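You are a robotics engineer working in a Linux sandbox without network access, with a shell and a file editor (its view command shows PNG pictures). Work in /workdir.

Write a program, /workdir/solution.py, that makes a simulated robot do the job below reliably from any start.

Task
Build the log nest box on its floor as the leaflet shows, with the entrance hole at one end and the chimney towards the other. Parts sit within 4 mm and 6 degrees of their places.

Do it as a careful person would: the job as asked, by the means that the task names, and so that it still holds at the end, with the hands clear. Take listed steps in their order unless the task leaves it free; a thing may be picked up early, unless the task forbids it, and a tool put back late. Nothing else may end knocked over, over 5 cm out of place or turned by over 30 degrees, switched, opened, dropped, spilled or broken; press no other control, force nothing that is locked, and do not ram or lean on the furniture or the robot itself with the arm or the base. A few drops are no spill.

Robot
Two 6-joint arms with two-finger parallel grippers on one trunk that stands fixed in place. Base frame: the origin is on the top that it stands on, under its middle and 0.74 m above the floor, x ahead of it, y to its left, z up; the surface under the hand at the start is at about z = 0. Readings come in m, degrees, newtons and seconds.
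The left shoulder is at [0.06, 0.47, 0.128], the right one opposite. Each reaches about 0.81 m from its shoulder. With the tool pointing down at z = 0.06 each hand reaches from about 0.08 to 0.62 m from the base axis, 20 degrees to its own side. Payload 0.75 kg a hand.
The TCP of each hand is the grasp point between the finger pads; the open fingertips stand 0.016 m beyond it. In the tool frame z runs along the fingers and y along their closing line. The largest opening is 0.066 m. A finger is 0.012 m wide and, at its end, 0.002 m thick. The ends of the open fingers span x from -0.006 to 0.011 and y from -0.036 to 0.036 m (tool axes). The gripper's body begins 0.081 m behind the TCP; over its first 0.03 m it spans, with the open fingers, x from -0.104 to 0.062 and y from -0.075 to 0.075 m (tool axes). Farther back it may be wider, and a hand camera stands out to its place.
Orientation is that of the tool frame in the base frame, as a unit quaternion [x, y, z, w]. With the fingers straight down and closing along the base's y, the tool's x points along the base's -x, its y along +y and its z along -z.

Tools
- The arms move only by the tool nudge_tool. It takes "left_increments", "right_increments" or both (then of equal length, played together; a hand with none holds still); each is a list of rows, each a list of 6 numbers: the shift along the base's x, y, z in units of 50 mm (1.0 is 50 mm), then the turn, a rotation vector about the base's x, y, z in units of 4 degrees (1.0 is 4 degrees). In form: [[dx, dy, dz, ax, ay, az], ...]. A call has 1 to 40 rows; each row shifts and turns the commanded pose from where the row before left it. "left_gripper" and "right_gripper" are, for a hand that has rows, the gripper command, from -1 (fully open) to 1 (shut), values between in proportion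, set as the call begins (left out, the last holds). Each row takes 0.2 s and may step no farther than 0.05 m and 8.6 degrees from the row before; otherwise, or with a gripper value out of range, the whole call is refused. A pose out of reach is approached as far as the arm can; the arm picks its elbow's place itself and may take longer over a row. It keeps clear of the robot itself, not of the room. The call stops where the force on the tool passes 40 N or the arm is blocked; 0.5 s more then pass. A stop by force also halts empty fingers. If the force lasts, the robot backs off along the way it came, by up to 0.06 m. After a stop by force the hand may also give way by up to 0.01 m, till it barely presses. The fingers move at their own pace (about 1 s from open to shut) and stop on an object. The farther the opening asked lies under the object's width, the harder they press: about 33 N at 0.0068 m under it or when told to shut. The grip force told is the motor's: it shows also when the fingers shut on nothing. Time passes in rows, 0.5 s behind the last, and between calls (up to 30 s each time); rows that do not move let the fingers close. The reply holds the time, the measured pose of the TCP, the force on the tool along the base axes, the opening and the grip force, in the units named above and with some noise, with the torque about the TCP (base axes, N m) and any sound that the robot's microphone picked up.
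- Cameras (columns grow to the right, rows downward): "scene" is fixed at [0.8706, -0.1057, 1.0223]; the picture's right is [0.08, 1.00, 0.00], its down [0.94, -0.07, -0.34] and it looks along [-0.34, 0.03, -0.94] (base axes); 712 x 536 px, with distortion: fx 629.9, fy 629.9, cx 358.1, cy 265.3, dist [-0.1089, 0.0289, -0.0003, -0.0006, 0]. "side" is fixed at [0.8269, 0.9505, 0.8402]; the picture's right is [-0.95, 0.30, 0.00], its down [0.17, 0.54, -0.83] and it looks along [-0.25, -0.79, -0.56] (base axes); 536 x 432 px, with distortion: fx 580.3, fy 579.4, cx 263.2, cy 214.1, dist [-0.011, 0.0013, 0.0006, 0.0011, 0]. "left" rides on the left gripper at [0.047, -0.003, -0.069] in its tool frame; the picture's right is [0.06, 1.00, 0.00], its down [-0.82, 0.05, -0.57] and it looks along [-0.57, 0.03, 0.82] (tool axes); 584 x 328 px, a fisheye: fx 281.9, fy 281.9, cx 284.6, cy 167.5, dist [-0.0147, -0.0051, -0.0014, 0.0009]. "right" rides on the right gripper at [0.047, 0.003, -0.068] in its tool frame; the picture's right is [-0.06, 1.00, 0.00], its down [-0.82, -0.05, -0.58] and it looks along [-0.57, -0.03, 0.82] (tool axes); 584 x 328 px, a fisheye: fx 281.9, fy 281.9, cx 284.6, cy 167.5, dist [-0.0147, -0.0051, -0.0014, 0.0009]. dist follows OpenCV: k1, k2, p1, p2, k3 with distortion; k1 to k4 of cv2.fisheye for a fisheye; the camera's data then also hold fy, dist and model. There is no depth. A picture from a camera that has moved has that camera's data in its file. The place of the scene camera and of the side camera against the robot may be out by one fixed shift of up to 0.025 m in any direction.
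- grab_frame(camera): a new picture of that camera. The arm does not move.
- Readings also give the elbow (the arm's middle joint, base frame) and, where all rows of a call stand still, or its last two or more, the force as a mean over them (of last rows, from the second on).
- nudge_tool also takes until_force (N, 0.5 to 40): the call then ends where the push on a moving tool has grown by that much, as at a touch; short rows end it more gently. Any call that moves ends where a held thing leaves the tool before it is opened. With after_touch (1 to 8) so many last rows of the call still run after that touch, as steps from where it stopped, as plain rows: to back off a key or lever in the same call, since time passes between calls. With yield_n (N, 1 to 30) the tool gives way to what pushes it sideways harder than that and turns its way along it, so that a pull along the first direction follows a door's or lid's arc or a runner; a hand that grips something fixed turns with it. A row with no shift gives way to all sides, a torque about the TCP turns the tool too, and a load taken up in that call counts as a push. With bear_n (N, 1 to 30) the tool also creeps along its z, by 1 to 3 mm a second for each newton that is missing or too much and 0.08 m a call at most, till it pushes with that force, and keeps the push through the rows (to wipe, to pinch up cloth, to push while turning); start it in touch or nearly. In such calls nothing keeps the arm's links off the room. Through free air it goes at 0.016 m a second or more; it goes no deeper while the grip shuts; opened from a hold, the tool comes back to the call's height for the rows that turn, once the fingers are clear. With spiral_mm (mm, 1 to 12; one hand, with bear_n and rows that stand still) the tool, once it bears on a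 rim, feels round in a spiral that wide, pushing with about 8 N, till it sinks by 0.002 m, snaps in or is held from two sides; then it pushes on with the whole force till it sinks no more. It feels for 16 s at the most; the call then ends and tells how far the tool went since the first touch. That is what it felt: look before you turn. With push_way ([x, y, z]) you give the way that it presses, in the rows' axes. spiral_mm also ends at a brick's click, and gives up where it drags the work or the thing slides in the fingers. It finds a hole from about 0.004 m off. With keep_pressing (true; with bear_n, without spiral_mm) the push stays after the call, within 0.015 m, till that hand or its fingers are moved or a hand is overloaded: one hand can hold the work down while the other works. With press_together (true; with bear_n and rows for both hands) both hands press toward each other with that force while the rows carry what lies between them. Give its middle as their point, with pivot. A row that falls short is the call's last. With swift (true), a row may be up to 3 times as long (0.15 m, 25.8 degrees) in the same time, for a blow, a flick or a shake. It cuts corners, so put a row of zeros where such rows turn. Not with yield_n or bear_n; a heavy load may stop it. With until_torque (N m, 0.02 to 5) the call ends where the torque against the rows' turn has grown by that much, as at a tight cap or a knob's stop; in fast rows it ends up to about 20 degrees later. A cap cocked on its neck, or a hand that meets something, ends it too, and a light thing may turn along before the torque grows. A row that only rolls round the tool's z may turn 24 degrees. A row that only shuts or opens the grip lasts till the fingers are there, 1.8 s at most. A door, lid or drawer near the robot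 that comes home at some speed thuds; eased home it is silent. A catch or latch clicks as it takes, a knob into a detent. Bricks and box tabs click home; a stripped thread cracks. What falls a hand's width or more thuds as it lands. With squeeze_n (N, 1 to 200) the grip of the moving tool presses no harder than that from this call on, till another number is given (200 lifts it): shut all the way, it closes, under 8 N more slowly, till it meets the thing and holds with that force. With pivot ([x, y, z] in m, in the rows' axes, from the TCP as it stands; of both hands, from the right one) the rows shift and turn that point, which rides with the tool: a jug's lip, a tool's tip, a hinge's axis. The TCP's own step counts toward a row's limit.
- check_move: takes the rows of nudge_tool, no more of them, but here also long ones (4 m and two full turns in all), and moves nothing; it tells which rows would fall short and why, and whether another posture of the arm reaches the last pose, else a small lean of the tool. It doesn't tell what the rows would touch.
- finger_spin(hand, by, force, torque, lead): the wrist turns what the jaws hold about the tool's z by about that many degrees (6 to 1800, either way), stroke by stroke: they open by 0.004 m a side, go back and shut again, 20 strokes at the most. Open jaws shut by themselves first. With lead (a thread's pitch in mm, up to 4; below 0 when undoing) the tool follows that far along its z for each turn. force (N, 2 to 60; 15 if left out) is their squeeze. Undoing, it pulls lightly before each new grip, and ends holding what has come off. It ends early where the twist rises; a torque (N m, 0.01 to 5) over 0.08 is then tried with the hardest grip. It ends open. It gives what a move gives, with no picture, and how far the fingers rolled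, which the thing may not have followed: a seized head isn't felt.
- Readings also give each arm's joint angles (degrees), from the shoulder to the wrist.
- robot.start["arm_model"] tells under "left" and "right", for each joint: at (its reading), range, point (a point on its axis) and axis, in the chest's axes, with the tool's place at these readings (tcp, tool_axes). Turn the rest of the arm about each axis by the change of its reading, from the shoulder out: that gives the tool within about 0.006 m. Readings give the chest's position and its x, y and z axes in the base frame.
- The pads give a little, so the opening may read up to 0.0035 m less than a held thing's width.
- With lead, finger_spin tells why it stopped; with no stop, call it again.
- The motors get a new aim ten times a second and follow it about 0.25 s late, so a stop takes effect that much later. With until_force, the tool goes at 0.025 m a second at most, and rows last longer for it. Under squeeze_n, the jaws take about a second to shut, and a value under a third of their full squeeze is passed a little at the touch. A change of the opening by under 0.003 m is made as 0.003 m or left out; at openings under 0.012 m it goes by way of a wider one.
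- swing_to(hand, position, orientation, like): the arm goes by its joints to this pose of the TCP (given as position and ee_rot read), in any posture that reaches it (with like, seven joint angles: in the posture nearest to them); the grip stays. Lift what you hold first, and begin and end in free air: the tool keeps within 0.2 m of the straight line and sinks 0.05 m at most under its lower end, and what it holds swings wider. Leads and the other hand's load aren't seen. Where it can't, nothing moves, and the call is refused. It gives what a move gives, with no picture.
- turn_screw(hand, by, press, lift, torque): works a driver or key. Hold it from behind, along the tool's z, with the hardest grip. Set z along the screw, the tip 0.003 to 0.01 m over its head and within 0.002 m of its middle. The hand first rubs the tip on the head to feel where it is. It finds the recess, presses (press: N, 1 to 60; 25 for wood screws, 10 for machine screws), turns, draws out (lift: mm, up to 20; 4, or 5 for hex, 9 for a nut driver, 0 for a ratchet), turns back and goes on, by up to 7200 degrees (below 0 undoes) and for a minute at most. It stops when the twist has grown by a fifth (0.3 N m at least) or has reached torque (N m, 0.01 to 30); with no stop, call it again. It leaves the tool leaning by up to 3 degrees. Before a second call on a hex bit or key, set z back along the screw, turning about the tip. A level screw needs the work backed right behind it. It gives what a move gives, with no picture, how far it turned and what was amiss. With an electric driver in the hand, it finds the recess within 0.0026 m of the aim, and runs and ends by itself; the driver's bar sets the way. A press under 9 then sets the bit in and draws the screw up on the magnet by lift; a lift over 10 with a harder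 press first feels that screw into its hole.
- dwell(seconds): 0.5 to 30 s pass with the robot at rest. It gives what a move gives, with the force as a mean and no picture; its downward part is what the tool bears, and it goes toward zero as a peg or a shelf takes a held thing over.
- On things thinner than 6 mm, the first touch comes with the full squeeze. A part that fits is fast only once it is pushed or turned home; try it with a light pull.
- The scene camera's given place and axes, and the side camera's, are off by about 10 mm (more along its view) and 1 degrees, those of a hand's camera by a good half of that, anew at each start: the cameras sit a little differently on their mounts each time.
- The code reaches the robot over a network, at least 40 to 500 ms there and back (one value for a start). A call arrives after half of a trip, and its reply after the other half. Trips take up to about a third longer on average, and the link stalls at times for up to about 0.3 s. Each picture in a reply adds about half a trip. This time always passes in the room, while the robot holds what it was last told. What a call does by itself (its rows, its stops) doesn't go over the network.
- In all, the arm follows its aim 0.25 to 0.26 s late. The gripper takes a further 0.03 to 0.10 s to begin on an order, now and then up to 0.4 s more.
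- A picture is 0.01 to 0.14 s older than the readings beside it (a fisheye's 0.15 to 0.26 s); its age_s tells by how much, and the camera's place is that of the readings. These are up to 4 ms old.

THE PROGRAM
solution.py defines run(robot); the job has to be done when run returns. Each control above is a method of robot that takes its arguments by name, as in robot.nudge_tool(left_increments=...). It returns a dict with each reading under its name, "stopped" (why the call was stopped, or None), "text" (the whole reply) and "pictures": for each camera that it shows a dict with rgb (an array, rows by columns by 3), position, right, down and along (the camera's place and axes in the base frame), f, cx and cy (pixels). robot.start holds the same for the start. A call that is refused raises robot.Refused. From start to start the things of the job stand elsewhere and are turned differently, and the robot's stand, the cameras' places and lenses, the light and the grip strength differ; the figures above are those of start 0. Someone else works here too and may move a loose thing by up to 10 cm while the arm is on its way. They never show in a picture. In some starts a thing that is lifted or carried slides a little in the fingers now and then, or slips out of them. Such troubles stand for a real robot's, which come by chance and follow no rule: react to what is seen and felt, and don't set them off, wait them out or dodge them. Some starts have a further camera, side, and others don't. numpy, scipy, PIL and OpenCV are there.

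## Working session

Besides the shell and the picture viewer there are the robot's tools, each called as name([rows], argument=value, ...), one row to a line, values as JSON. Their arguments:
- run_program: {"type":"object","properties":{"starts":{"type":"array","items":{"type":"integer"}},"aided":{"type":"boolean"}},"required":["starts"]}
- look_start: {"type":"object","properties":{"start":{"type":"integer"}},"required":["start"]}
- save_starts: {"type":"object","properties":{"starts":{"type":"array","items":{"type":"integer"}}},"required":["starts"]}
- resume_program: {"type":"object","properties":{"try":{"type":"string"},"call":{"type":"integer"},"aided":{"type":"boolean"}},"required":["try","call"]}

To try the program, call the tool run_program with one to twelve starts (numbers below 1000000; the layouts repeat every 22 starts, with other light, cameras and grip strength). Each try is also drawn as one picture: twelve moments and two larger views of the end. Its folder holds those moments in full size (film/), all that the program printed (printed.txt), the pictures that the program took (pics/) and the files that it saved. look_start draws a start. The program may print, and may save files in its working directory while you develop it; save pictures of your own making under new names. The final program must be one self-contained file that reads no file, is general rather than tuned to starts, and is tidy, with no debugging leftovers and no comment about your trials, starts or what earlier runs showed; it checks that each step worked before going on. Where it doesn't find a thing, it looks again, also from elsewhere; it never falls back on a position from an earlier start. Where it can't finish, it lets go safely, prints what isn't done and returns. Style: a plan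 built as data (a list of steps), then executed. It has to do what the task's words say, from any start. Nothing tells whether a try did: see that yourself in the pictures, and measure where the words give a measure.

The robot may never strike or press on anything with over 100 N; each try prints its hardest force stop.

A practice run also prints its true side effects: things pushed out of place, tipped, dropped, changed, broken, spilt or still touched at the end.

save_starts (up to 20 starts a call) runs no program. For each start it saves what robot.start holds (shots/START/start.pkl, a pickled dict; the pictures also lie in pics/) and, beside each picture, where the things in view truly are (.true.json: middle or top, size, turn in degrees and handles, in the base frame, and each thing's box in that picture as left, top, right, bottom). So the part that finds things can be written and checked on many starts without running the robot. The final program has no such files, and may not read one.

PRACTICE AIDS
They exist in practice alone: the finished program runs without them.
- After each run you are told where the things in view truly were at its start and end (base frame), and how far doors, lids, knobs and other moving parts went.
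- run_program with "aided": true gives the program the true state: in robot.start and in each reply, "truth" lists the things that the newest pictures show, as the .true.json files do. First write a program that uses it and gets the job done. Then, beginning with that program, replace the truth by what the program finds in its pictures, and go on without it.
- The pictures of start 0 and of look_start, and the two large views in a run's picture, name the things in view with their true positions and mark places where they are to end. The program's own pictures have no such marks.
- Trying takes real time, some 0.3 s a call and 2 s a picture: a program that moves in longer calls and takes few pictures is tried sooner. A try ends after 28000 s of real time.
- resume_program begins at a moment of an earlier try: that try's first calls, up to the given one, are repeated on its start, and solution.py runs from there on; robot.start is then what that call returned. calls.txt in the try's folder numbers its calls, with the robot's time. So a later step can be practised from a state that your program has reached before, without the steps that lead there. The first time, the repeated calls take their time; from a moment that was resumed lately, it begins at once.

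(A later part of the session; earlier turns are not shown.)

```bash
cd /workdir; cat src/a_geometry.py src/b_shapes.py src/c_views.py
```

```text
import collections
import copy
import itertools
from dataclasses import dataclass, replace

import cv2
import numpy as np
from scipy.linalg import block_diag, eigh
from scipy.spatial import ConvexHull
from scipy.spatial.transform import Rotation

MM = 0.001
DEG = np.pi / 180


# ---------------------------------------------------------------- rigid poses (4 x 4 matrices)

def pose(position=(0, 0, 0), rotation=None):
    T = np.eye(4)
    T[:3, 3] = position
    if rotation is not None:
        T[:3, :3] = rotation
    return T


def turn(axis, degrees):
    """The pose that turns about the x, y or z axis."""
    i, j = {"x": (1, 2), "y": (2, 0), "z": (0, 1)}[axis]
    c, s = np.cos(degrees * DEG), np.sin(degrees * DEG)
    T = np.eye(4)
    T[i, i], T[i, j], T[j, i], T[j, j] = c, -s, s, c
    return T


def shift(x=0.0, y=0.0, z=0.0):
    return pose((x, y, z))


def inverse(T):
    return pose(-T[:3, :3].T @ T[:3, 3], T[:3, :3].T)


def apply(T, points):
    return points @ T[:3, :3].T + T[:3, 3]


def unit(v):
    return v / np.maximum(np.linalg.norm(v, axis=-1, keepdims=True), 1e-12)


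def moved(T, step):
    """T after a shift and a turn about its own origin, both given in the base axes."""
    return pose(T[:3, 3] + step[:3], cv2.Rodrigues(np.array(step[3:], float))[0] @ T[:3, :3])


def gap(T, origin):
    """The step for which moved(origin, step) is T."""
    rotation = Rotation.from_matrix(T[:3, :3] @ origin[:3, :3].T).as_rotvec()
    return np.concatenate([T[:3, 3] - origin[:3, 3], rotation])


def distance(T, other):
    """Metres and degrees between two poses."""
    step = gap(T, other)
    return np.linalg.norm(step[:3]), np.linalg.norm(step[3:]) / DEG


def heading(T):
    return np.arctan2(T[1, 0], T[0, 0]) / DEG


def cross_matrix(v):
    return np.array([[0, -v[2], v[1]], [v[2], 0, -v[0]], [-v[1], v[0], 0]])


def spread(mm, degrees, axes=np.eye(3)):
    """The covariance of a pose with these standard deviations along and about the axes."""
    scale = block_diag(axes, axes) * np.concatenate([np.ones(3) * mm * MM, np.ones(3) * degrees * DEG])
    return scale @ scale.T


def carried(lever):
    """Turns a small step of a body about one point into its step about the point that lies a lever away."""
    A = np.eye(6)
    A[:3, 3:] = -cross_matrix(lever)
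    return A


def motions(centre, steps):
    """A stack of poses, one for each step about the centre."""
    stack = np.tile(np.eye(4), (len(steps), 1, 1))
    stack[:, :3, :3] = Rotation.from_rotvec(steps[:, 3:]).as_matrix()
    stack[:, :3, 3] = centre - stack[:, :3, :3] @ centre + steps[:, :3]
    return stack


# ---------------------------------------------------------------- what the things look like (mm)

RED, WHITE, PLANK, BOARD, PINE, SLATE, STONE, BLACK, FINGER, ANY, HIDDEN = range(11)

# For each colour: log(R/G) and log(B/G), their spreads, how the second goes with the first, and the range of G.
TINTS = np.array([
    (0.76, -0.11, 0.16, 0.10, 0, 15, 130), (0.04, -0.04, 0.06, 0.06, 0, 120, 400),
    (0.16, -0.165, 0.04, 0.06, 0, 80, 190), (0.24, -0.19, 0.05, 0.06, 0, 35, 120),
    (0.16, -0.29, 0.11, 0.06, -0.8, 120, 400), (0.02, 0.02, 0.05, 0.05, 0, 25, 110),
    (0.08, -0.07, 0.045, 0.05, 0, 100, 200), (0.12, -0.12, 0.15, 0.15, 0, 0, 60),
    (0.03, -0.03, 0.10, 0.10, 0, 12, 100), (0, 0, 9, 9, 0, 0, 400), (0, 0, 9, 9, 0, 0, 400)])
BOARD_RGB = np.array([104.0, 81.0, 66.3])


def block(x0, x1, y0, y1, z0, z1):
    return np.array(list(itertools.product((x0, x1), (y0, y1), (z0, z1))), float)


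def prism(outline, axis, *stations):
    """An outline, drawn in the two other axes, repeated at the stations along one axis."""
    return np.array([np.insert(np.array(corner, float), axis, at) for corner in outline for at in stations])


def octagon(half_width, half_height, chamfer):
    corners = (half_width, half_height - chamfer), (half_width - chamfer, half_height)
    return [(a * i, b * j) for a, b in corners for i in (-1, 1) for j in (-1, 1)]


def circle(u, v, radius):
    return [(u + radius * np.cos(a), v + radius * np.sin(a)) for a in np.arange(16) * np.pi / 8]


def mirrored(pieces, axis):
    return [(colour, corners * np.where(np.arange(3) == axis, -1, 1)) for colour, corners in pieces]


def paired(pieces, axis):
    return pieces + mirrored(pieces, axis)


class Shape:
    """A rigid body of coloured convex pieces, with points along its edges and over its skin."""

    def __init__(self, pieces):
        planes, samples, skin = [], [], []
        for _, corners in pieces:
            hull = ConvexHull(corners * MM)
            faces = hull.equations
            planes.append(faces[np.unique(np.round(faces * (1, 1, 1, 100), 4) + 0.0, axis=0, return_index=True)[1]])
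            for face, (triangle, neighbours) in enumerate(zip(hull.points[hull.simplices], hull.neighbors)):
                skin.append(self.cover(*triangle))
                for k, other in enumerate(neighbours):
                    if other > face and faces[face, :3] @ faces[other, :3] < 0.999:
                        samples.append(self.trace(*np.delete(triangle, k, 0), faces[face, :3], faces[other, :3]))
        most = max(map(len, planes))
        self.planes = np.array([np.vstack([p] + [p[:1]] * (most - len(p))) for p in planes])
        axes = np.vstack([np.eye(3), -np.eye(3)])
        boxes = [np.column_stack([axes, -(corners * MM @ axes.T).max(0)]) for _, corners in pieces]
        self.bounds = np.hstack([self.planes, boxes])
        self.colours = np.array([colour for colour, _ in pieces])
        self.points, self.tangents, self.front, self.back, rest = np.hsplit(np.vstack(samples), 5)
        self.count, self.inset = rest[:, 0].astype(int), rest[:, 1]
        skin = np.vstack([corners * MM for _, corners in pieces] + skin)
        self.low, self.high = skin.min(0), skin.max(0)
        cell = np.median(self.high - self.low) / 8 + 2 * MM
        self.skin = skin[np.unique(np.round(skin / cell), axis=0, return_index=True)[1]]
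        self.corners = block(*np.column_stack([self.low, self.high]).ravel())

    @staticmethod
    def trace(a, b, front, back):
        length = np.linalg.norm(b - a)
        count = np.arange(max(1, int(length / MM)))
        share = (count + 0.5) / len(count)
        same = np.tile(np.concatenate([unit(b - a), front, back]), (len(count), 1))
        inset = np.minimum(share, 1 - share) * length
        return np.column_stack([a + share[:, None] * (b - a), same, count + 1, inset, share])

    @staticmethod
    def cover(a, b, c):
        steps = np.linspace(0, 1, min(40, 2 + int(max(np.linalg.norm(b - a), np.linalg.norm(c - a)) / (4 * MM))))
        u, v = (w.ravel() for w in np.meshgrid(steps, steps))
        return (a + u[:, None] * (b - a) + v[:, None] * (c - a))[u + v < 1.001]

    def cast(self, origin, rays):
        """The rays that come near the body, how far each goes to hit it, and the colour there."""
        with np.errstate(divide="ignore", invalid="ignore"):
            a, b = (self.low - origin) / rays, (self.high - origin) / rays
            near = np.flatnonzero(np.maximum(np.minimum(a, b).max(1), 0) <= np.maximum(a, b).min(1))
            slope = (rays[near] @ self.planes[..., :3].reshape(-1, 3).T).reshape(len(near), *self.planes.shape[:2])
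            way = -(self.planes[..., :3] @ origin + self.planes[..., 3]) / slope
        enter, leave = np.where(slope <= 0, way, -np.inf).max(2), np.where(slope > 0, way, np.inf).min(2)
        enter = np.where((enter < leave) & (enter > 0), enter, np.inf)
        return near, enter.min(1), self.colours[enter.argmin(1)]

    def clearance(self, points, most):
        """How near the points come to the body (below zero: inside it)."""
        points = points[((points > self.low - most) & (points < self.high + most)).all(1)]
        beyond = points @ self.bounds[..., :3].reshape(-1, 3).T + self.bounds[..., 3].ravel()
        return beyond.reshape(len(points), *self.bounds.shape[:2]).max(2).min(initial=most)


def make_shapes():
    section, end = octagon(10.8, 10.7, 2.9), octagon(10.1, 10.0, 2.5)
    log = [(RED, np.vstack([prism(section, 0, -43, 43), prism(end, 0, -44, 44)]))] + paired([
        (RED, block(43, 68, -10.8, 10.8, -6.3, 6.3)),
        (WHITE, np.vstack([prism(section, 0, 68, 82.3), prism(end, 0, 83)]))], 0)
    sills = paired([(colour, corners + (0, 56, 18)) for colour, corners in log], 1)
    gable = [(RED, block(-44, 44, -10.8, 10.8, 0, 5.5)), (RED, block(-9.2, 9.2, -10.8, 10.8, 5.5, 59.5))] + paired([
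        (RED, prism([(9.2, 5.5), (83, 5.5), (83, 23.7), (9.2, 76.6)], 1, -10.8, 10.8)),
        (WHITE, block(68, 83, -10.8, 10.8, 0, 5.5))], 0)
    ring = [(WHITE, prism(circle(0, 33.4, 19.7), 1, -11.2, 11.2)), (ANY, prism(circle(0, 33.4, 13.5), 1, -11.3, 11.3))]
    wedge = np.array([(8.2, 0, 16), (-2.4, 0, 16), (18.3, 6, -52), (20.7, 32.7, -52), (-27, 6.8, -52), (-27, 24, -52)])
    finger = [(FINGER, wedge),
              (HIDDEN, prism(circle(15, -51, 12.5), 1, 10, 28)), (HIDDEN, block(-24, 19, 8, 28, -80, -50))]
    return {kind: Shape(pieces) for kind, pieces in {
        "board": [(BOARD, block(-169, 169, -439, 439, 0, 12))],
        "leaflet": [(WHITE, prism([(-2, 3), (-167, 240), (-168, 239), (-3, 2.5)], 1, -215, 215)),
                    (HIDDEN, prism([(-16, 0), (-167, 215), (-190, 0)], 1, -195, 195))],
        "floor": [(PLANK, block(-93.4, 93.4, -93.4, 93.4, 0, 17.6))] + sills,
        "log": log,
        "plain gable": gable,
        "entrance gable": gable + ring,
        "ridge pole": [(PINE, block(-69, 69, -7.6, 7.6, -7.6, 7.6)),
                       *paired([(PINE, block(69, 77.3, -11.3, 11.3, -7.6, 7.6))], 0)],
        "roof": [(WHITE, block(-90, 90, -14, 14, 69.8, 93.3)), (PINE, block(35.1, 45.3, -5.1, 5.1, 93.3, 112.1)),
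                 *paired([(SLATE, prism([(0, 66.8), (90.4, 0), (94.5, 5.5), (4.1, 72.3)], 0, -89.8, 89.8))], 1)],
        "chimney": [(STONE, block(-12.7, 12.7, -12.7, 12.7, -18.3, 18.3)),
                    (BLACK, block(-5.2, 5.2, -5.2, 5.2, -18.4, 18.4))],
        "finger": finger,
        "other finger": mirrored(finger, 1),
        "palm": [(HIDDEN, corners) for corners in (
            block(-26, 26, -77, 77, -105, -71), block(42, 64, -12, 12, -92, -72),
            block(-106, -58, -23, 23, -140, -92), prism(circle(0, 0, 36), 2, -235, -105))],
        "table": [(ANY, block(-200, 900, -1000, 1000, -50, 0))],
        "base": [(HIDDEN, prism(circle(0, 0, 105), 2, -128, -100)), (HIDDEN, prism(circle(0, 0, 75), 2, -100, 30))],
        "upper arm": [(HIDDEN, np.vstack([block(-22, 22, -25, 25, -20, 0), block(-80, 22, -25, 25, 285, 325)])),
                      (HIDDEN, block(-50, 25, -48, 48, 270, 330))],
        "forearm": [(HIDDEN, block(-22, 22, -28, 28, 0, 320)), (HIDDEN, block(-30, 30, -40, 40, 160, 320))],
    }.items()}


SHAPES = make_shapes()


@dataclass(eq=False)
class Thing:
    kind: str
    T: np.ndarray
    doubt: np.ndarray = None

    @property
    def shape(self):
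        return SHAPES[self.kind]

    @property
    def middle(self):
        return apply(self.T, (self.shape.low + self.shape.high) / 2)


# The turns that leave a part looking the same.
HALF_TURNS = [np.eye(4), turn("z", 180)]
TWINS = {"roof": [np.eye(4)], "chimney": [turn("z", 90 * k) @ turn("x", flip) for k in range(4) for flip in (0, 180)]}


def twins(kind, T):
    return [T @ twin for twin in TWINS.get(kind, HALF_TURNS)]


def nearest_twin(thing, T):
    """Of the poses in which a thing looks the same as it does now, the one nearest to T."""
    return min(twins(thing.kind, thing.T), key=lambda twin: distance(twin, T)[1])


def gripper(T, width):
    return [Thing("finger", T @ shift(y=width / 2)), Thing("other finger", T @ shift(y=-width / 2)), Thing("palm", T)]


def cast(things, origin, rays):
    """Depth, colour and number of the thing that each ray meets first. The table has the number -1."""
    with np.errstate(divide="ignore"):
        depth = np.where(rays[:, 2] < 0, -origin[2] / rays[:, 2], np.inf)
    colour, owner = np.full(len(rays), ANY), np.full(len(rays), -1)
    for number, thing in enumerate(things):
        R = thing.T[:3, :3]
        near, way, tint = thing.shape.cast((origin - thing.T[:3, 3]) @ R, rays @ R)
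        first = way < depth[near]
        depth[near[first]], colour[near[first]], owner[near[first]] = way[first], tint[first], number
    return depth, colour, owner


def clearance(these, those, most=40 * MM):
    """How near these things come to those, up to the most that matters. Below zero they overlap."""
    boxes = [[apply(thing.T, thing.shape.corners) for thing in group] for group in (these, those)]
    for (a, box), (b, other) in itertools.product(zip(these, boxes[0]), zip(those, boxes[1])):
        if most > 0 and (box.max(0) + most > other.min(0)).all() and (other.max(0) + most > box.min(0)).all():
            T = inverse(b.T) @ a.T
            most = b.shape.clearance(apply(T, a.shape.skin), most)
            most = a.shape.clearance(apply(inverse(T), b.shape.skin), most)
    return most


# ---------------------------------------------------------------- pictures, and fitting poses to them

def likeness(rgb, colour, shade=1.0):
    """From 0 to 1: how well pixels suit a colour, which may lie in shade with that share of the light."""
    red, green, blue = np.moveaxis(np.log(rgb + 4), -1, 0)
    a, b, spread_a, spread_b, slope, dark, light = np.moveaxis(TINTS[colour], -1, 0)
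    redder, bluer = red - green - a, blue - green - b
    lit, shaded = (np.maximum(0, np.maximum(np.log(dark * share + 4) - green, green - np.log(light + 4))) / 0.15
                   for share in (1, shade))
    off_hue = (redder / spread_a) ** 2 + ((bluer - slope * redder) / spread_b) ** 2
    off_light = np.minimum(lit ** 2, 2 + shaded ** 2)
    return (1 / (1 + (off_hue + off_light) / 6) ** 2).astype(np.float32)


def developed(rgb, balance):
    """The balanced picture, with burnt-out reds and greens raised as far as the blue beside them suggests."""
    red, green, blue = np.moveaxis(rgb * balance, -1, 0)
    burnt, warmth = np.clip((rgb - 220.0) / 20, 0, 1), np.maximum(1, (green + 1) / (blue + 1))
    green = green * warmth ** (0.35 * burnt[..., 1])
    return np.float32(np.dstack([red + burnt[..., 0] * np.maximum(0, green * warmth ** 0.6 - red), green, blue]))


def sample(image, pixels):
    where = pixels.reshape(pixels.shape[0], -1, 2).astype(np.float32)
    values = cv2.remap(image, where, None, cv2.INTER_LINEAR, borderMode=cv2.BORDER_REPLICATE)
    return values.reshape(pixels.shape[:-1] + image.shape[2:])


def camera_pose(picture):
    axes = np.column_stack([picture["right"], picture["down"], picture["along"]])
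    return pose(picture["position"], Rotation.from_matrix(axes).as_matrix())


class Outline:
    """Points where a picture should show a border between two colours."""

    def __init__(self, **columns):
        self.__dict__.update(columns)

    def keep(self, chosen):
        return Outline(**{name: column[chosen] for name, column in self.__dict__.items()})


class View:
    """A picture with its lens, the camera's pose in the room, and the robot's parts that are in the way."""

    def __init__(self, picture, balance=1.0):
        self.image = developed(picture["rgb"], balance)
        self.size = np.array(self.image.shape[1::-1])
        self.focal = np.array([picture["f"], picture.get("fy", picture["f"])])
        self.centre = np.array([picture["cx"], picture["cy"]])
        self.fisheye = picture.get("model") == "fisheye"
        self.lens = np.array(picture.get("dist", np.zeros(5)), float)
        self.T = camera_pose(picture)
        self.riding, self.screens, self.maps = [], [], {}
        self.subjects, self.weight = None, 1.0

    def map(self, colour, blur=1.2):
        if (colour, blur) not in self.maps:
            self.maps[colour, blur] = cv2.GaussianBlur(likeness(self.image, colour), (0, 0), blur)
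        return self.maps[colour, blur]

    def project(self, local):
        x, y, z = np.moveaxis(local, -1, 0)
        k = self.lens
        if self.fisheye:
            radius = np.maximum(np.hypot(x, y), 1e-9)
            angle = np.arctan2(radius, z)
            scale = angle * np.polyval([*k[3::-1], 1], angle ** 2) / radius
            return np.stack([x * scale, y * scale], -1) * self.focal + self.centre
        x, y = x / np.maximum(z, MM), y / np.maximum(z, MM)
        r2 = np.minimum(x * x + y * y, 1.0)
        scale = 1 + r2 * (k[0] + r2 * (k[1] + r2 * k[4]))
        flat = [x * scale + 2 * k[2] * x * y + k[3] * (r2 + 2 * x * x),
                y * scale + k[2] * (r2 + 2 * y * y) + 2 * k[3] * x * y]
        return np.stack(flat, -1) * self.focal + self.centre

    def pixels(self, points):
        return self.project(apply(inverse(self.T), points))

    def holds(self, pixels):
        inside = ((pixels > 3) & (pixels < self.size - 4)).all(-1)
        return inside & (np.linalg.norm(pixels - self.centre, axis=-1) < 275) if self.fisheye else inside

    def rays(self, pixels):
        matrix = np.array([[self.focal[0], 0, self.centre[0]], [0, self.focal[1], self.centre[1]], [0, 0, 1]])
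        undistort = cv2.fisheye.undistortPoints if self.fisheye else cv2.undistortPoints
        flat = undistort(np.array(pixels, float).reshape(-1, 1, 2), matrix, self.lens).reshape(-1, 2)
        return unit(np.column_stack([flat, np.ones(len(flat))])) @ self.T[:3, :3].T

    def cast(self, things, rays):
        in_the_way = self.screens + [Thing(thing.kind, self.T @ thing.T) for thing in self.riding]
        return cast(things + in_the_way, self.T[:3, 3], rays)

    def render(self, things, low, high, stride):
        """A grid of pixels, and the depth, the colour and the number of the thing that each should show."""
        pixels = np.stack(np.meshgrid(*map(np.arange, low, high, (stride, stride))), -1)
        depth, colour, owner = (column.reshape(pixels.shape[:2]) for column in self.cast(things, self.rays(pixels)))
        return pixels, depth, np.where(self.holds(pixels), colour, HIDDEN), owner

    def outline(self, things, spacing=5, subjects=None, blind=(FINGER, HIDDEN)):
        eye, pixel = self.T[:3, 3], 1 / self.focal[0]
        parts = []
        for thing in subjects or self.subjects or things:
            shape, number = thing.shape, things.index(thing)
            towards = apply(inverse(thing.T), eye) - shape.points
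            size = np.linalg.norm(towards, axis=1) * pixel
            stride = np.maximum(1, np.round(spacing * size / MM)).astype(int)
            k = np.flatnonzero(((shape.count + stride // 2) % stride == 0) & (shape.inset > 1.2 * size))
            k = k[((towards[k] * shape.front[k]).sum(1) > 0) | ((towards[k] * shape.back[k]).sum(1) > 0)]
            tangents = shape.tangents[k] @ thing.T[:3, :3].T
            parts.append((apply(thing.T, shape.points[k]), tangents, np.full(len(k), number)))
        point, tangent, owner = map(np.concatenate, zip(*parts))
        ray = unit(point - eye)
        line = Outline(point=point, tangent=tangent, owner=owner, ray=ray, depth=np.linalg.norm(point - eye, axis=1),
                       pixel=self.pixels(point), side=unit(np.cross(ray, tangent)) * pixel)
        line = line.keep(self.holds(line.pixel) & (ray @ self.T[:3, 2] > 0.3))

        def beside(step):
            found = self.cast(things, np.vstack([line.ray - step * line.side, line.ray + step * line.side]))
            return [column.reshape(2, -1) for column in found]

        depth, (line.before, line.after), owner = beside(0.02)
        in_shadow = (owner[0] != owner[1]) & (depth.max(0) < line.depth + 1.2 * MM)
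        line = line.keep((depth.min(0) > line.depth - 0.7 * MM) & (line.before != line.after) & ~in_shadow
                         & ~np.isin(line.before, blind) & ~np.isin(line.after, blind))
        _, (before, after), _ = beside(2.5)
        line = line.keep((before == line.before) & (after == line.after))
        along = unit(self.pixels(line.point + 1e-5 * line.tangent) - line.pixel)
        normal = along[:, ::-1] * (-1, 1)
        aside = self.pixels(line.point + 0.01 * line.side * line.depth[:, None])
        stretch = ((aside - line.pixel) * normal).sum(1) / 0.01
        line.normal = normal * np.sign(stretch)[:, None]
        line.pull = line.side * (np.abs(stretch) / line.depth / pixel ** 2)[:, None]
        return line

    def measure(self, line, reach):
        """How many pixels beside each point its border truly lies, and how far to trust that."""
        if not len(line.pixel):
            return np.zeros(0), np.zeros(0)
        steps = np.arange(-reach - 3, reach + 4)
        across = line.pixel[:, None] + steps[:, None] * line.normal[:, None]
        along = line.normal[:, None, ::-1] * (1, -1)
        profile = sum(sample(self.image, across + k * along) for k in (-1, 0, 1)) / 3
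        before, after = (profile[:, :-6] + profile[:, 1:-5]) / 2, (profile[:, 5:-1] + profile[:, 6:]) / 2
        suits, first, second = 1.0, line.before[:, None], line.after[:, None]
        for rgb, own, other in (before, first, second), (after, second, first):
            crevice = 0.4 * (other == PINE) * (rgb[..., 1] < 40)
            suits *= np.where(own == ANY, 1 - 0.9 * likeness(rgb, other), np.maximum(likeness(rgb, own, 0.3), crevice))
        change = unit(after - before)
        slope = profile[:, 2:] - profile[:, :-2]
        early, here, late = ((slope[:, k:k + 2 * reach + 1] * change).sum(2) for k in (1, 2, 3))
        score = np.sqrt(suits) * np.minimum(here / 40, 1) * ((here >= early) & (here > late) & (suits > 0.02))
        score = score * np.exp(-0.5 * (steps[3:-3] / (reach + 1)) ** 2)
        row, best = np.arange(len(score)), score.argmax(1)
        window = (profile[row[:, None], best[:, None] + np.arange(7)] * change[row, best][:, None]).sum(2)
        rise = np.maximum(np.diff(window, axis=1), 0) ** 2
        offset = best - reach + rise @ (np.arange(6) - 2.5) / (rise.sum(1) + 1e-6)
        return offset, self.weight * np.minimum(1, 2.5 * score[row, best]) * (score[row, best] > 0.06)


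@dataclass
class Tie:
    """What is known beforehand: the item's pose is near offset, taken from the base's pose if there is a base."""
    item: object
    offset: np.ndarray
    doubt: np.ndarray
    base: object = None

    def rows(self, columns):
        J = np.zeros((6, 6 * len(columns)))
        J[:, columns[self.item]] = np.eye(6)
        expected = self.offset if self.base is None else self.base.T @ self.offset
        if self.base in columns:
            J[:, columns[self.base]] = -np.eye(6)
            J[:3, columns[self.base]][:, 3:] = cross_matrix(expected[:3, 3] - self.base.T[:3, 3])
        scale = np.linalg.inv(np.linalg.cholesky(self.doubt))
        return scale @ J, scale @ gap(expected, self.item.T)


class Support:
    """How well a fit is borne out: by what share of the outline, in all and for the worst way of sliding."""

    def __init__(self, normals, found, doubt):
        self.expected, self.found, self.doubt = len(found), found.sum(), doubt
        self.share = self.found / (self.expected + 2)
        borne_out, in_all = (part.T @ part + 3 * np.eye(3) for part in (normals[found], normals))
        self.weakest = eigh(borne_out, in_all, eigvals_only=True)[0]
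        self.good = self.found >= 8 and self.share > 0.4 and self.weakest > 0.3
        self.doubtful = self.expected >= 15 and not self.good
        self.poor = self.doubtful and (self.share < 0.33 or self.weakest < 0.22)


def edge_rows(view, things, line, columns):
    """How the outline moves in the picture when the camera or a thing moves."""
    J = np.zeros((len(line.pixel), 6 * len(columns)))
    for item, own, sign in [(view, slice(None), -1)] + [(thing, line.owner == n, 1) for n, thing in enumerate(things)]:
        if item in columns:
            pull, lever = line.pull[own], line.point[own] - item.T[:3, 3]
            J[own, columns[item]] = sign * np.hstack([pull, np.cross(lever, pull)])
    return J


def solve(J, offset, trust, prior, wanted, reach):
    """The step that suits most of the measured offsets, its covariance, and which offsets it suits."""
    step = np.zeros(J.shape[1])
    for tolerance in reach, reach / 2, max(reach / 4, 0.5), max(reach / 4, 0.5):
        weighted = J.T * (trust / (1 + ((offset - J @ step) / tolerance) ** 2))
        doubt = np.linalg.inv(weighted @ J + prior.T @ prior)
        step = doubt @ (weighted @ offset + prior.T @ wanted)
    return step, doubt, (trust > 0) & (np.abs(offset - J @ step) < 1.2)


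def fit(views, things, ties, reaches, subjects=None):
    """Moves the tied cameras and things until their outlines lie on the borders in the pictures."""
    columns = {tie.item: slice(6 * n, 6 * n + 6) for n, tie in enumerate(ties)}
    for reach in reaches:
        lines = [view.outline(things, 5 if reach < 6 else 8, subjects) for view in views]
        offset, trust = map(np.concatenate, zip(*(view.measure(line, reach) for view, line in zip(views, lines))))
        J = np.vstack([edge_rows(view, things, line, columns) for view, line in zip(views, lines)])
        prior, wanted = map(np.concatenate, zip(*(tie.rows(columns) for tie in ties)))
        step, doubt, found = solve(J, offset, trust, prior, wanted, reach)
        for item, column in columns.items():
            item.T = moved(item.T, step[column])
    owner = np.concatenate([line.owner for line in lines])
    source = np.repeat(np.arange(len(views)), [len(line.owner) for line in lines])
    normals = unit(np.vstack([line.pull for line in lines]))
    return {item: Support(normals[numbers == n], found[numbers == n], doubt[columns[item], columns[item]])
            for group, numbers in ((things, owner), (views, source)) for n, item in enumerate(group) if item in columns}


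def best_motion(views, lines, colours, stack, blur):
    """The motion of the outlines after which the colours suit their own sides best and the opposite ones least."""
    score = np.zeros(len(stack))
    for view, line in zip(views, lines):
        line = line.keep(np.isin(line.before, colours) | np.isin(line.after, colours))
        line = line.keep(slice(None, None, 1 + len(line.pixel) // 150))
        pixels = view.pixels(line.point @ stack[:, :3, :3].transpose(0, 2, 1) + stack[:, None, :3, 3])
        for colour in colours:
            inward = (1 + blur) * line.normal * (1.0 * (line.after == colour) - (line.before == colour))[:, None]
            own = inward.any(1)
            if own.any():
                inside, outside = (sample(view.map(colour, blur), pixels[:, own] + k * inward[own]) for k in (1, -1))
                score += (inside - outside).sum(1)
    return stack[score.argmax()]


def search(views, things, item, doubt, count, riders=()):
    """Tries poses that the doubt allows for a camera, or a thing with its riders, ever nearer to the best so far."""
    random = np.random.default_rng(0)
    for scale, blur, number in (1.3, 3, count), (0.45, 2, count // 4), (0.15, 1.2, count // 4):
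        steps = random.normal(size=(number, 6)) @ np.linalg.cholesky(doubt).T * scale
        steps[0] = 0
        stack = motions(item.T[:3, 3], steps)
        if item in views:
            item.T = inverse(best_motion([item], [item.outline(things, 9)], [RED, PINE, SLATE], stack, blur)) @ item.T
        else:
            colours = [colour for colour in set(item.shape.colours) if colour < ANY]
            lines = [view.outline(things, 5, [item, *riders]) for view in views]
            motion = best_motion(views, lines, colours, stack, blur)
            for thing in item, *riders:
                thing.T = motion @ thing.T


def find_mount(shots, mount):
    """The camera's pose on its hand, from the fingers' outlines in pictures with known openings."""
    hand, views = shift(z=1), [view for view, _ in shots]

    def outlines(camera):
        for view, width in shots:
            view.T = camera
            yield view.outline(gripper(hand, width), 8, blind=(HIDDEN,))

    shifts = np.array(list(itertools.product(*[np.arange(-16, 17, 2) * MM] * 3, [0], [0], [0])))
    motion = best_motion(views, list(outlines(hand @ mount)), [FINGER], motions(np.zeros(3), shifts), 2)
    camera = inverse(motion) @ hand @ mount
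    prior = np.linalg.inv(np.linalg.cholesky(spread(8, 0.7)))
    for reach in 6, 4, 3, 2, 2:
        lines = list(outlines(camera))
        offset, trust = map(np.concatenate, zip(*(view.measure(line, reach) for view, line in zip(views, lines))))
        J = np.vstack([edge_rows(view, [], line, {view: slice(6)}) for view, line in zip(views, lines)])
        camera = moved(camera, solve(J, offset, trust, prior, prior @ gap(hand @ mount, camera), reach)[0])
    return inverse(hand) @ camera
```

```bash
cd /workdir; cat src/d_finding.py; cat dev/mk.sh
```

```text
# ---------------------------------------------------------------- finding things in a picture

BOARD_TOP = 12 * MM
FEET = {"log": 0.8 * MM, "ridge pole": 0.4 * MM}
CELL = 3 * MM
AREA = np.stack(np.meshgrid(np.arange(0.06, 0.86, CELL), np.arange(-0.8, 0.8, CELL), indexing="ij"), -1)

# The ways in which each kind of thing can lie.
UPRIGHT, TIPPED = np.eye(4), turn("x", 90)
RESTS = {kind: [UPRIGHT] for kind in ("board", "leaflet", "floor", "roof")}
RESTS.update({kind: [UPRIGHT, TIPPED] for kind in ("log", "plain gable", "entrance gable", "ridge pole", "chimney")})
ROLLS = {"log": [UPRIGHT, TIPPED], "ridge pole": [UPRIGHT, TIPPED], "chimney": [UPRIGHT, TIPPED, turn("y", 90)]}
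FIXTURES = "board", "leaflet", "floor"


def white_balance(rgb):
    """The gains that give the board, seen round the red parts, its usual colour."""
    rgb = cv2.blur(rgb.astype(np.float32), (3, 3))
    red = cv2.morphologyEx(np.uint8(rgb[..., 0] > 1.75 * rgb[..., 1] + 8), cv2.MORPH_OPEN, np.ones((4, 4)))
    away = cv2.distanceTransform(1 - red, cv2.DIST_L2, 3)
    around = rgb[(away > 6) & (away < 16)]
    around = around[(around[:, 0] > 1.08 * around[:, 1]) & (around[:, 0] < 1.6 * around[:, 1])]
    return BOARD_RGB / np.median(around, axis=0) if len(around) > 200 else np.ones(3)


def levelled(T):
    """The pose after the least turn that sets one of its axes upright."""
    axis = T[:3, np.abs(T[2, :3]).argmax()]
    hinge = np.cross(axis, (0, 0, np.sign(axis[2])))
    return moved(T, [0, 0, 0, *unit(hinge) * np.arcsin(np.linalg.norm(hinge))])


def lay(thing, board):
    """Lowers a thing on to the board or the table. Tells whether it is sure to lie level there."""
    corners = apply(thing.T, thing.shape.corners)
    on_board = np.zeros(9, bool)
    if board is not None and thing.kind != "board":
        local = apply(inverse(board.T), np.vstack([corners, thing.middle]))
        on_board = (np.abs(local[:, :2]) < board.shape.high[:2]).all(1)
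    thing.T = shift(z=BOARD_TOP * on_board[-1] + FEET.get(thing.kind, 0) - corners[:, 2].min()) @ thing.T
    level = on_board.all() or not on_board.any() or thing.kind in ("floor", "leaflet")
    thing.doubt = spread((10, 10, 0.3), (0.15, 0.15, 5)) if level else spread((10, 10, 3), (2, 2, 5))
    return level


def over_table(points, board):
    """Whether points are over the table, whose far edge runs just beyond the board."""
    away = points[..., :2] - board.middle[:2]
    return (away[..., 0] < 0.22) & (np.abs(away[..., 1]) < 0.7)


def probes(kind, rest):
    """Groups of points on a lying thing that show one colour, and groups beside it that lack its main colour."""
    thing = Thing(kind, rest)
    corners = apply(rest, thing.shape.corners)
    low, high = corners.min(0), corners.max(0)
    xs, ys = (np.linspace(a + 4 * MM, b - 4 * MM, int(np.clip((b - a) / (6 * MM), 3, 25)) | 1)
              for a, b in zip(low[:2], high[:2]))
    eye = np.array([0, 0, 100.0])
    rays = unit(np.array([(x, y, 0) for x in xs for y in ys]) - eye)
    depth, colours, owner = cast([thing], eye, rays)
    points = (eye + rays * depth[:, None] + (0, 0, BOARD_TOP * (kind not in ("board", "leaflet")) - low[2]))[owner == 0]
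    colours = colours[owner == 0]
    groups = [(colour, True, points[(colours == colour) & ((points[:, 0] > 0) == half)])
              for colour in set(colours) if colour < ANY for half in (False, True)]
    main = np.bincount(colours[colours < ANY]).argmax()
    for outward in np.vstack([np.eye(3)[:2], -np.eye(3)[:2]]):
        rim = points[points @ outward > (points @ outward).max() - MM]
        groups.append((main, False, rim + outward * (12 * MM + (high - low).max() / 60)))
    most = 18 if (high - low).max() < 0.3 else 90
    return [(colour, shows, np.random.default_rng(0).permutation(group)[:most if shows else most // 3])
            for colour, shows, group in groups if len(group)]


def sightings(view, known, kind, rest, board):
    """Poses at which the colours that the known things leave unexplained suit this kind of thing, best first."""
    *_, colour, owner = view.render(known, (0, 0), view.size, 2)
    explained = (owner >= 0) & (colour != BOARD) | np.isin(colour, (FINGER, HIDDEN))
    taken = cv2.resize(np.float32(explained), tuple(view.size))
    groups, margin, maps = probes(kind, rest), int(0.55 / CELL), {}

    def seen_from_above(colour, level):
        if (colour, level) not in maps:
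            pixels = view.pixels(np.dstack([AREA, np.full(AREA.shape[:2], level * 6 * MM)]))
            free = (1 - sample(taken, pixels)) * view.holds(pixels)
            seen = free * sample(view.map(colour), pixels) + (1 - free) * 0.2
            maps[colour, level] = np.pad(seen, margin, constant_values=0.2)
        return maps[colour, level]

    rows, columns = AREA.shape[:2]
    score, yaw = np.zeros((2, rows, columns), np.float32)
    for degrees in range(-30, 31, 3) if kind == "leaflet" else range(-180, 180, 5):
        product = 1.0
        for colour, shows, points in groups:
            cells = np.round(apply(turn("z", degrees), points) / (CELL, CELL, 6 * MM)).astype(int) + (margin, margin, 0)
            mean = sum(seen_from_above(colour, k)[i:i + rows, j:j + columns] for i, j, k in cells) / len(cells)
            product *= mean if shows else 1 - 0.7 * mean
        yaw[product > score] = degrees
        score = np.maximum(score, product)
    score **= 1 / (len(groups) - 4)
    if board is not None:
        outside = (np.abs((AREA - board.T[:2, 3]) @ board.T[:2, :2]) - board.shape.high[:2]).max(2)
        score *= np.clip(1.2 - outside / 0.3, 0, 1) * over_table(AREA, board)
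    while score.max() > 0.15:
        i, j = np.unravel_index(score.argmax(), score.shape)
        yield shift(*AREA[i, j]) @ turn("z", yaw[i, j]) @ rest
        score[max(i - 6, 0):i + 7, max(j - 6, 0):j + 7] = 0


def suitability(rgb, colours):
    return np.where(colours == ANY, 0.35, likeness(rgb, colours, 0.3))


def preference(views, known, thing, rival=None):
    """From -1 to 1: how much better the pictures suit a thing than a rival, or nothing, where the two differ."""
    values = [np.zeros(20)]
    for view in views:
        box = view.pixels(np.vstack([apply(each.T, each.shape.corners) for each in (thing, rival) if each]))
        low, high = np.maximum(box.min(0), 0), np.minimum(box.max(0), view.size)
        if (high - low > 2).all():
            stride = max(1.5, np.sqrt(np.prod(high - low) / 4000))
            pixels, _, own, _ = view.render(known + [thing], low, high, stride)
            _, _, other, _ = view.render(known + [rival] * bool(rival), low, high, stride)
            differ = (own != other) & (own != HIDDEN) & (other != HIDDEN)
            rgb = sample(view.image, pixels)[differ]
            values.append(suitability(rgb, own[differ]) - suitability(rgb, other[differ]))
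    return np.concatenate(values).mean()


def peg_shows(view, roof):
    """From -1 to 1: whether the picture shows the outline of a roof's peg against that roof."""
    line = view.outline([roof], 2)
    line = line.keep(((line.before == PINE) | (line.after == PINE)) & (line.before != ANY) & (line.after != ANY))
    _, trust = view.measure(line, 2)
    return np.where(trust > 0, 1, -1).sum() / (len(trust) + 25)


def patches(shape):
    """Points spread over a body's skin, the way that each faces, and its colour."""
    size = shape.high - shape.low
    counts = np.maximum(2, np.round(size / np.sqrt(size @ np.roll(size, 1) / 110))).astype(int)
    grid = [low + extent * (np.arange(count) + 0.5) / count for low, extent, count in zip(shape.low, size, counts)]
    found = []
    for normal in np.vstack([np.eye(3), -np.eye(3)]):
        plane = np.array(list(itertools.product(*([0] if n else line for n, line in zip(normal, grid)))))
        rays = unit(plane - 100 * normal)
        near, way, colour = shape.cast(100 * normal, rays)
        found += [(100 * normal + ray * far, normal, tint) for ray, far, tint in zip(rays[near], way, colour)
                  if far < np.inf and tint < ANY]
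    return map(np.array, zip(*found))


def novelty(view, known, colours):
    """On a coarse grid: how much better each pixel suits these colours than the known things, and their depth."""
    pixels, depth, expected, _ = view.render(known, (0, 0), view.size, 2)
    rgb, open_to_view = sample(view.image, pixels), (expected != HIDDEN) & (expected != FINGER)
    gains = np.zeros((ANY, *depth.shape), np.float32)
    for colour in colours:
        gain = (likeness(rgb, colour, 0.3) - suitability(rgb, expected)) * open_to_view
        gains[colour] = cv2.GaussianBlur(gain, (0, 0), 0.8)
    return gains, np.minimum(depth, 9)


def blots(view, gain, depth, size):
    """Points in the room behind the blots of a gain that are no wider than that size."""
    _, labels, boxes, _ = cv2.connectedComponentsWithStats(np.uint8(cv2.erode(gain, np.ones((2, 2))) > 0.3))
    rows, columns = np.nonzero((labels > 0) & (boxes[labels, 2:4].max(2) * 2 * depth / view.focal[0] < 1.5 * size))
    if not len(rows):
        return []
    rays = view.rays(2 * np.column_stack([columns, rows]))
    return list(view.T[:3, 3] + rays * (depth[rows, columns, None] - 25 * MM))


def relief(things):
    """The height of what lies in each cell of the area."""
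    eye = np.array([0.4, 0, 100])
    rays = unit(np.insert(AREA, 2, 0, 2).reshape(-1, 3) - eye)
    return (eye[2] + rays[:, 2] * cast(things, eye, rays)[0]).reshape(AREA.shape[:2])


def tumble(views, known, kind, near, reach):
    """The pose in which a fallen thing, resting on whatever lies there, best explains what the known things don't."""
    shape, random = SHAPES[kind], np.random.default_rng(0)
    points, normals, colours = patches(shape)
    maps, main = [novelty(view, known, set(colours)) for view in views], np.bincount(colours).argmax()
    size = np.linalg.norm(shape.high - shape.low)
    seeds = [seed for view, (gains, depth) in zip(views, maps) for seed in blots(view, gains[main], depth, size)
             if (np.abs(seed - near)[:2] < reach).all()]
    if not seeds:
        return None
    ground, centre = relief(known), points.mean(0)

    def ranking(R, at):
        """Drops the poses on to the relief, and ranks them by the colours seen and by how firmly they rest."""
        levers, facing = (np.float32(vectors @ R.transpose(0, 2, 1)) for vectors in (points - centre, normals))
        cells = (levers[..., :2] + at[:, None, :2] - AREA[0, 0]) / CELL + 0.5
        i, j = np.clip(cells, 0, np.array(ground.shape) - 1).astype(int).T
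        gaps = levers[..., 2] - ground[i.T, j.T]
        at[:, 2] = -gaps.min(1)
        sides = [np.where(sign * levers[..., k] > 0, gaps, 1).min(1) for k in (0, 1) for sign in (1, -1)]
        wobble = np.max(sides, axis=0) + at[:, 2]
        score, skin = -wobble / (70 * MM), levers + np.float32(at[:, None])
        for view, (gains, depth) in zip(views, maps):
            towards = np.float32(view.T[:3, 3]) - skin
            far = np.linalg.norm(towards, axis=2)
            u, v = np.clip(view.pixels(skin) / 2 + 0.5, 0, np.array(depth.shape[::-1]) - 1).astype(int).T
            shown = np.maximum(0, (facing * towards).sum(2) / far) * (far < depth[v.T, u.T] + 8 * MM)
            score += (shown * gains[colours, v.T, u.T]).sum(1) * 4 / (len(points) * len(views))
        return np.argsort(-score)

    count = 10000
    tilts = Rotation.from_rotvec(random.normal(size=(count, 3)) * random.choice([0, 10, 25, 45], (count, 1)) * DEG)
    yaws = Rotation.from_rotvec(random.uniform(-np.pi, np.pi, (count, 1)) * (0, 0, 1))
    R = (yaws * tilts).as_matrix() @ random.choice(RESTS[kind], count)[:, :3, :3]
    at = random.choice(seeds, count) - (R @ (random.choice(points[colours == main], count) - centre)[..., None])[..., 0]
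    for scale in 14, 10, 7, 4, 2:
        best = np.repeat(ranking(R, at)[:60], 40)
        steps = random.normal(size=(len(best), 6)) * scale * np.repeat([MM, DEG], 3)
        steps *= random.uniform(size=(len(best), 1))
        R, at = Rotation.from_rotvec(steps[:, 3:]).as_matrix() @ R[best], at[best] + steps[:, :3]
    best = ranking(R, at)[0]
    return Thing(kind, pose(at[best] - R[best] @ centre, R[best]), spread(5, 5))


def refine(views, known, thing, board, reach=6):
    """Fits a thing that lies roughly so to the pictures. Tells what share of its outline they bear out."""
    lay(thing, board)
    degrees = 0.7 / np.linalg.norm(thing.shape.high - thing.shape.low)
    search(views, known + [thing], thing, spread((reach, reach, 0.01), (0.01, 0.01, degrees)), 1200)
    lay(thing, board)
    return fit(views, known + [thing], [Tie(thing, thing.T, thing.doubt)], (3, 2, 2), [thing])[thing].share


def fallen(views, known, kind, board, near, reach):
    """The ways in which a fallen thing may lie, each with the share of its outline that the pictures bear out."""
    rough = tumble(views, known, kind, near, reach)
    if rough is None or not over_table(rough.middle, board):
        return
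    for roll in ROLLS.get(kind, [UPRIGHT]) + [turn("x", 45), turn("x", -45)] * (kind in ROLLS):
        thing, flat = replace(rough, T=rough.T @ roll), Thing(kind, levelled(rough.T @ roll))
        if lay(flat, board) and abs(flat.middle[2] - thing.middle[2]) < 4 * MM and distance(flat.T, thing.T)[1] < 6:
            yield refine(views[-1:], known, flat, board), flat
        else:
            support = fit(views, known + [thing], [Tie(thing, thing.T, spread(3, 4))], (5, 3, 2, 2), [thing])
            yield 0.85 * support[thing].share, thing


def overlaps(thing, others):
    """Whether the core of a solid thing would lie inside one of the others."""
    core = (apply(thing.T, thing.shape.skin) + thing.middle) / 2
    return thing.kind != "roof" and any(other.shape.clearance(apply(inverse(other.T), core), MM) < -2 * MM
                                        for other in others if other.kind != "board")


def likeliest(views, known, tried, count=1, least=0.35):
    """Up to count of the tried things that outline and colours bear out best, and that overlap no others."""
    tried = [(share, preference(views, known, thing), thing) for share, thing in tried if share > least]
    found = []
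    for share, colouring, thing in sorted(tried, key=lambda entry: -entry[0] * entry[1]):
        coloured = colouring > (0 if thing.kind in FIXTURES else min(0.2, 0.8 - share))
        if len(found) < count and coloured and not overlaps(thing, known + found):
            thing.T = thing.T @ turn("x", 180 * (thing.kind in ROLLS and thing.T[2, 2] < 0))
            found.append(thing)
    return found


def find(view, known, kind, count, board, any_way_up=True, least=0.35):
    """Up to count things of a kind that the picture shows besides the known ones."""
    tried = []
    if any_way_up and board and kind not in FIXTURES:
        tried += fallen([view], known, kind, board, board.middle - (0.05, 0, 0), (0.27, 0.62))
    for rest in RESTS[kind][:1 + any_way_up]:
        own = []
        for T in sightings(view, known, kind, rest, board):
            if len(own) == count + 4:
                break
            if all(np.linalg.norm((other.T - T)[:2, 3]) > 30 * MM for share, other in own if share > 0.5):
                thing = Thing(kind, T)
                own.append((refine([view], known, thing, board), thing))
        tried += own
    return likeliest([view], known, tried, count, least)
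#!/bin/bash
# mk.sh [final | extra.py]
cd /workdir
if [ "$1" = final ]; then cat src/*.py > solution.py; else cat src/*.py > solution.py; echo >> solution.py; cat dev/tools.py $1 dev/debug.py >> solution.py; fi
python3 -m py_compile solution.py && wc -l solution.py
```

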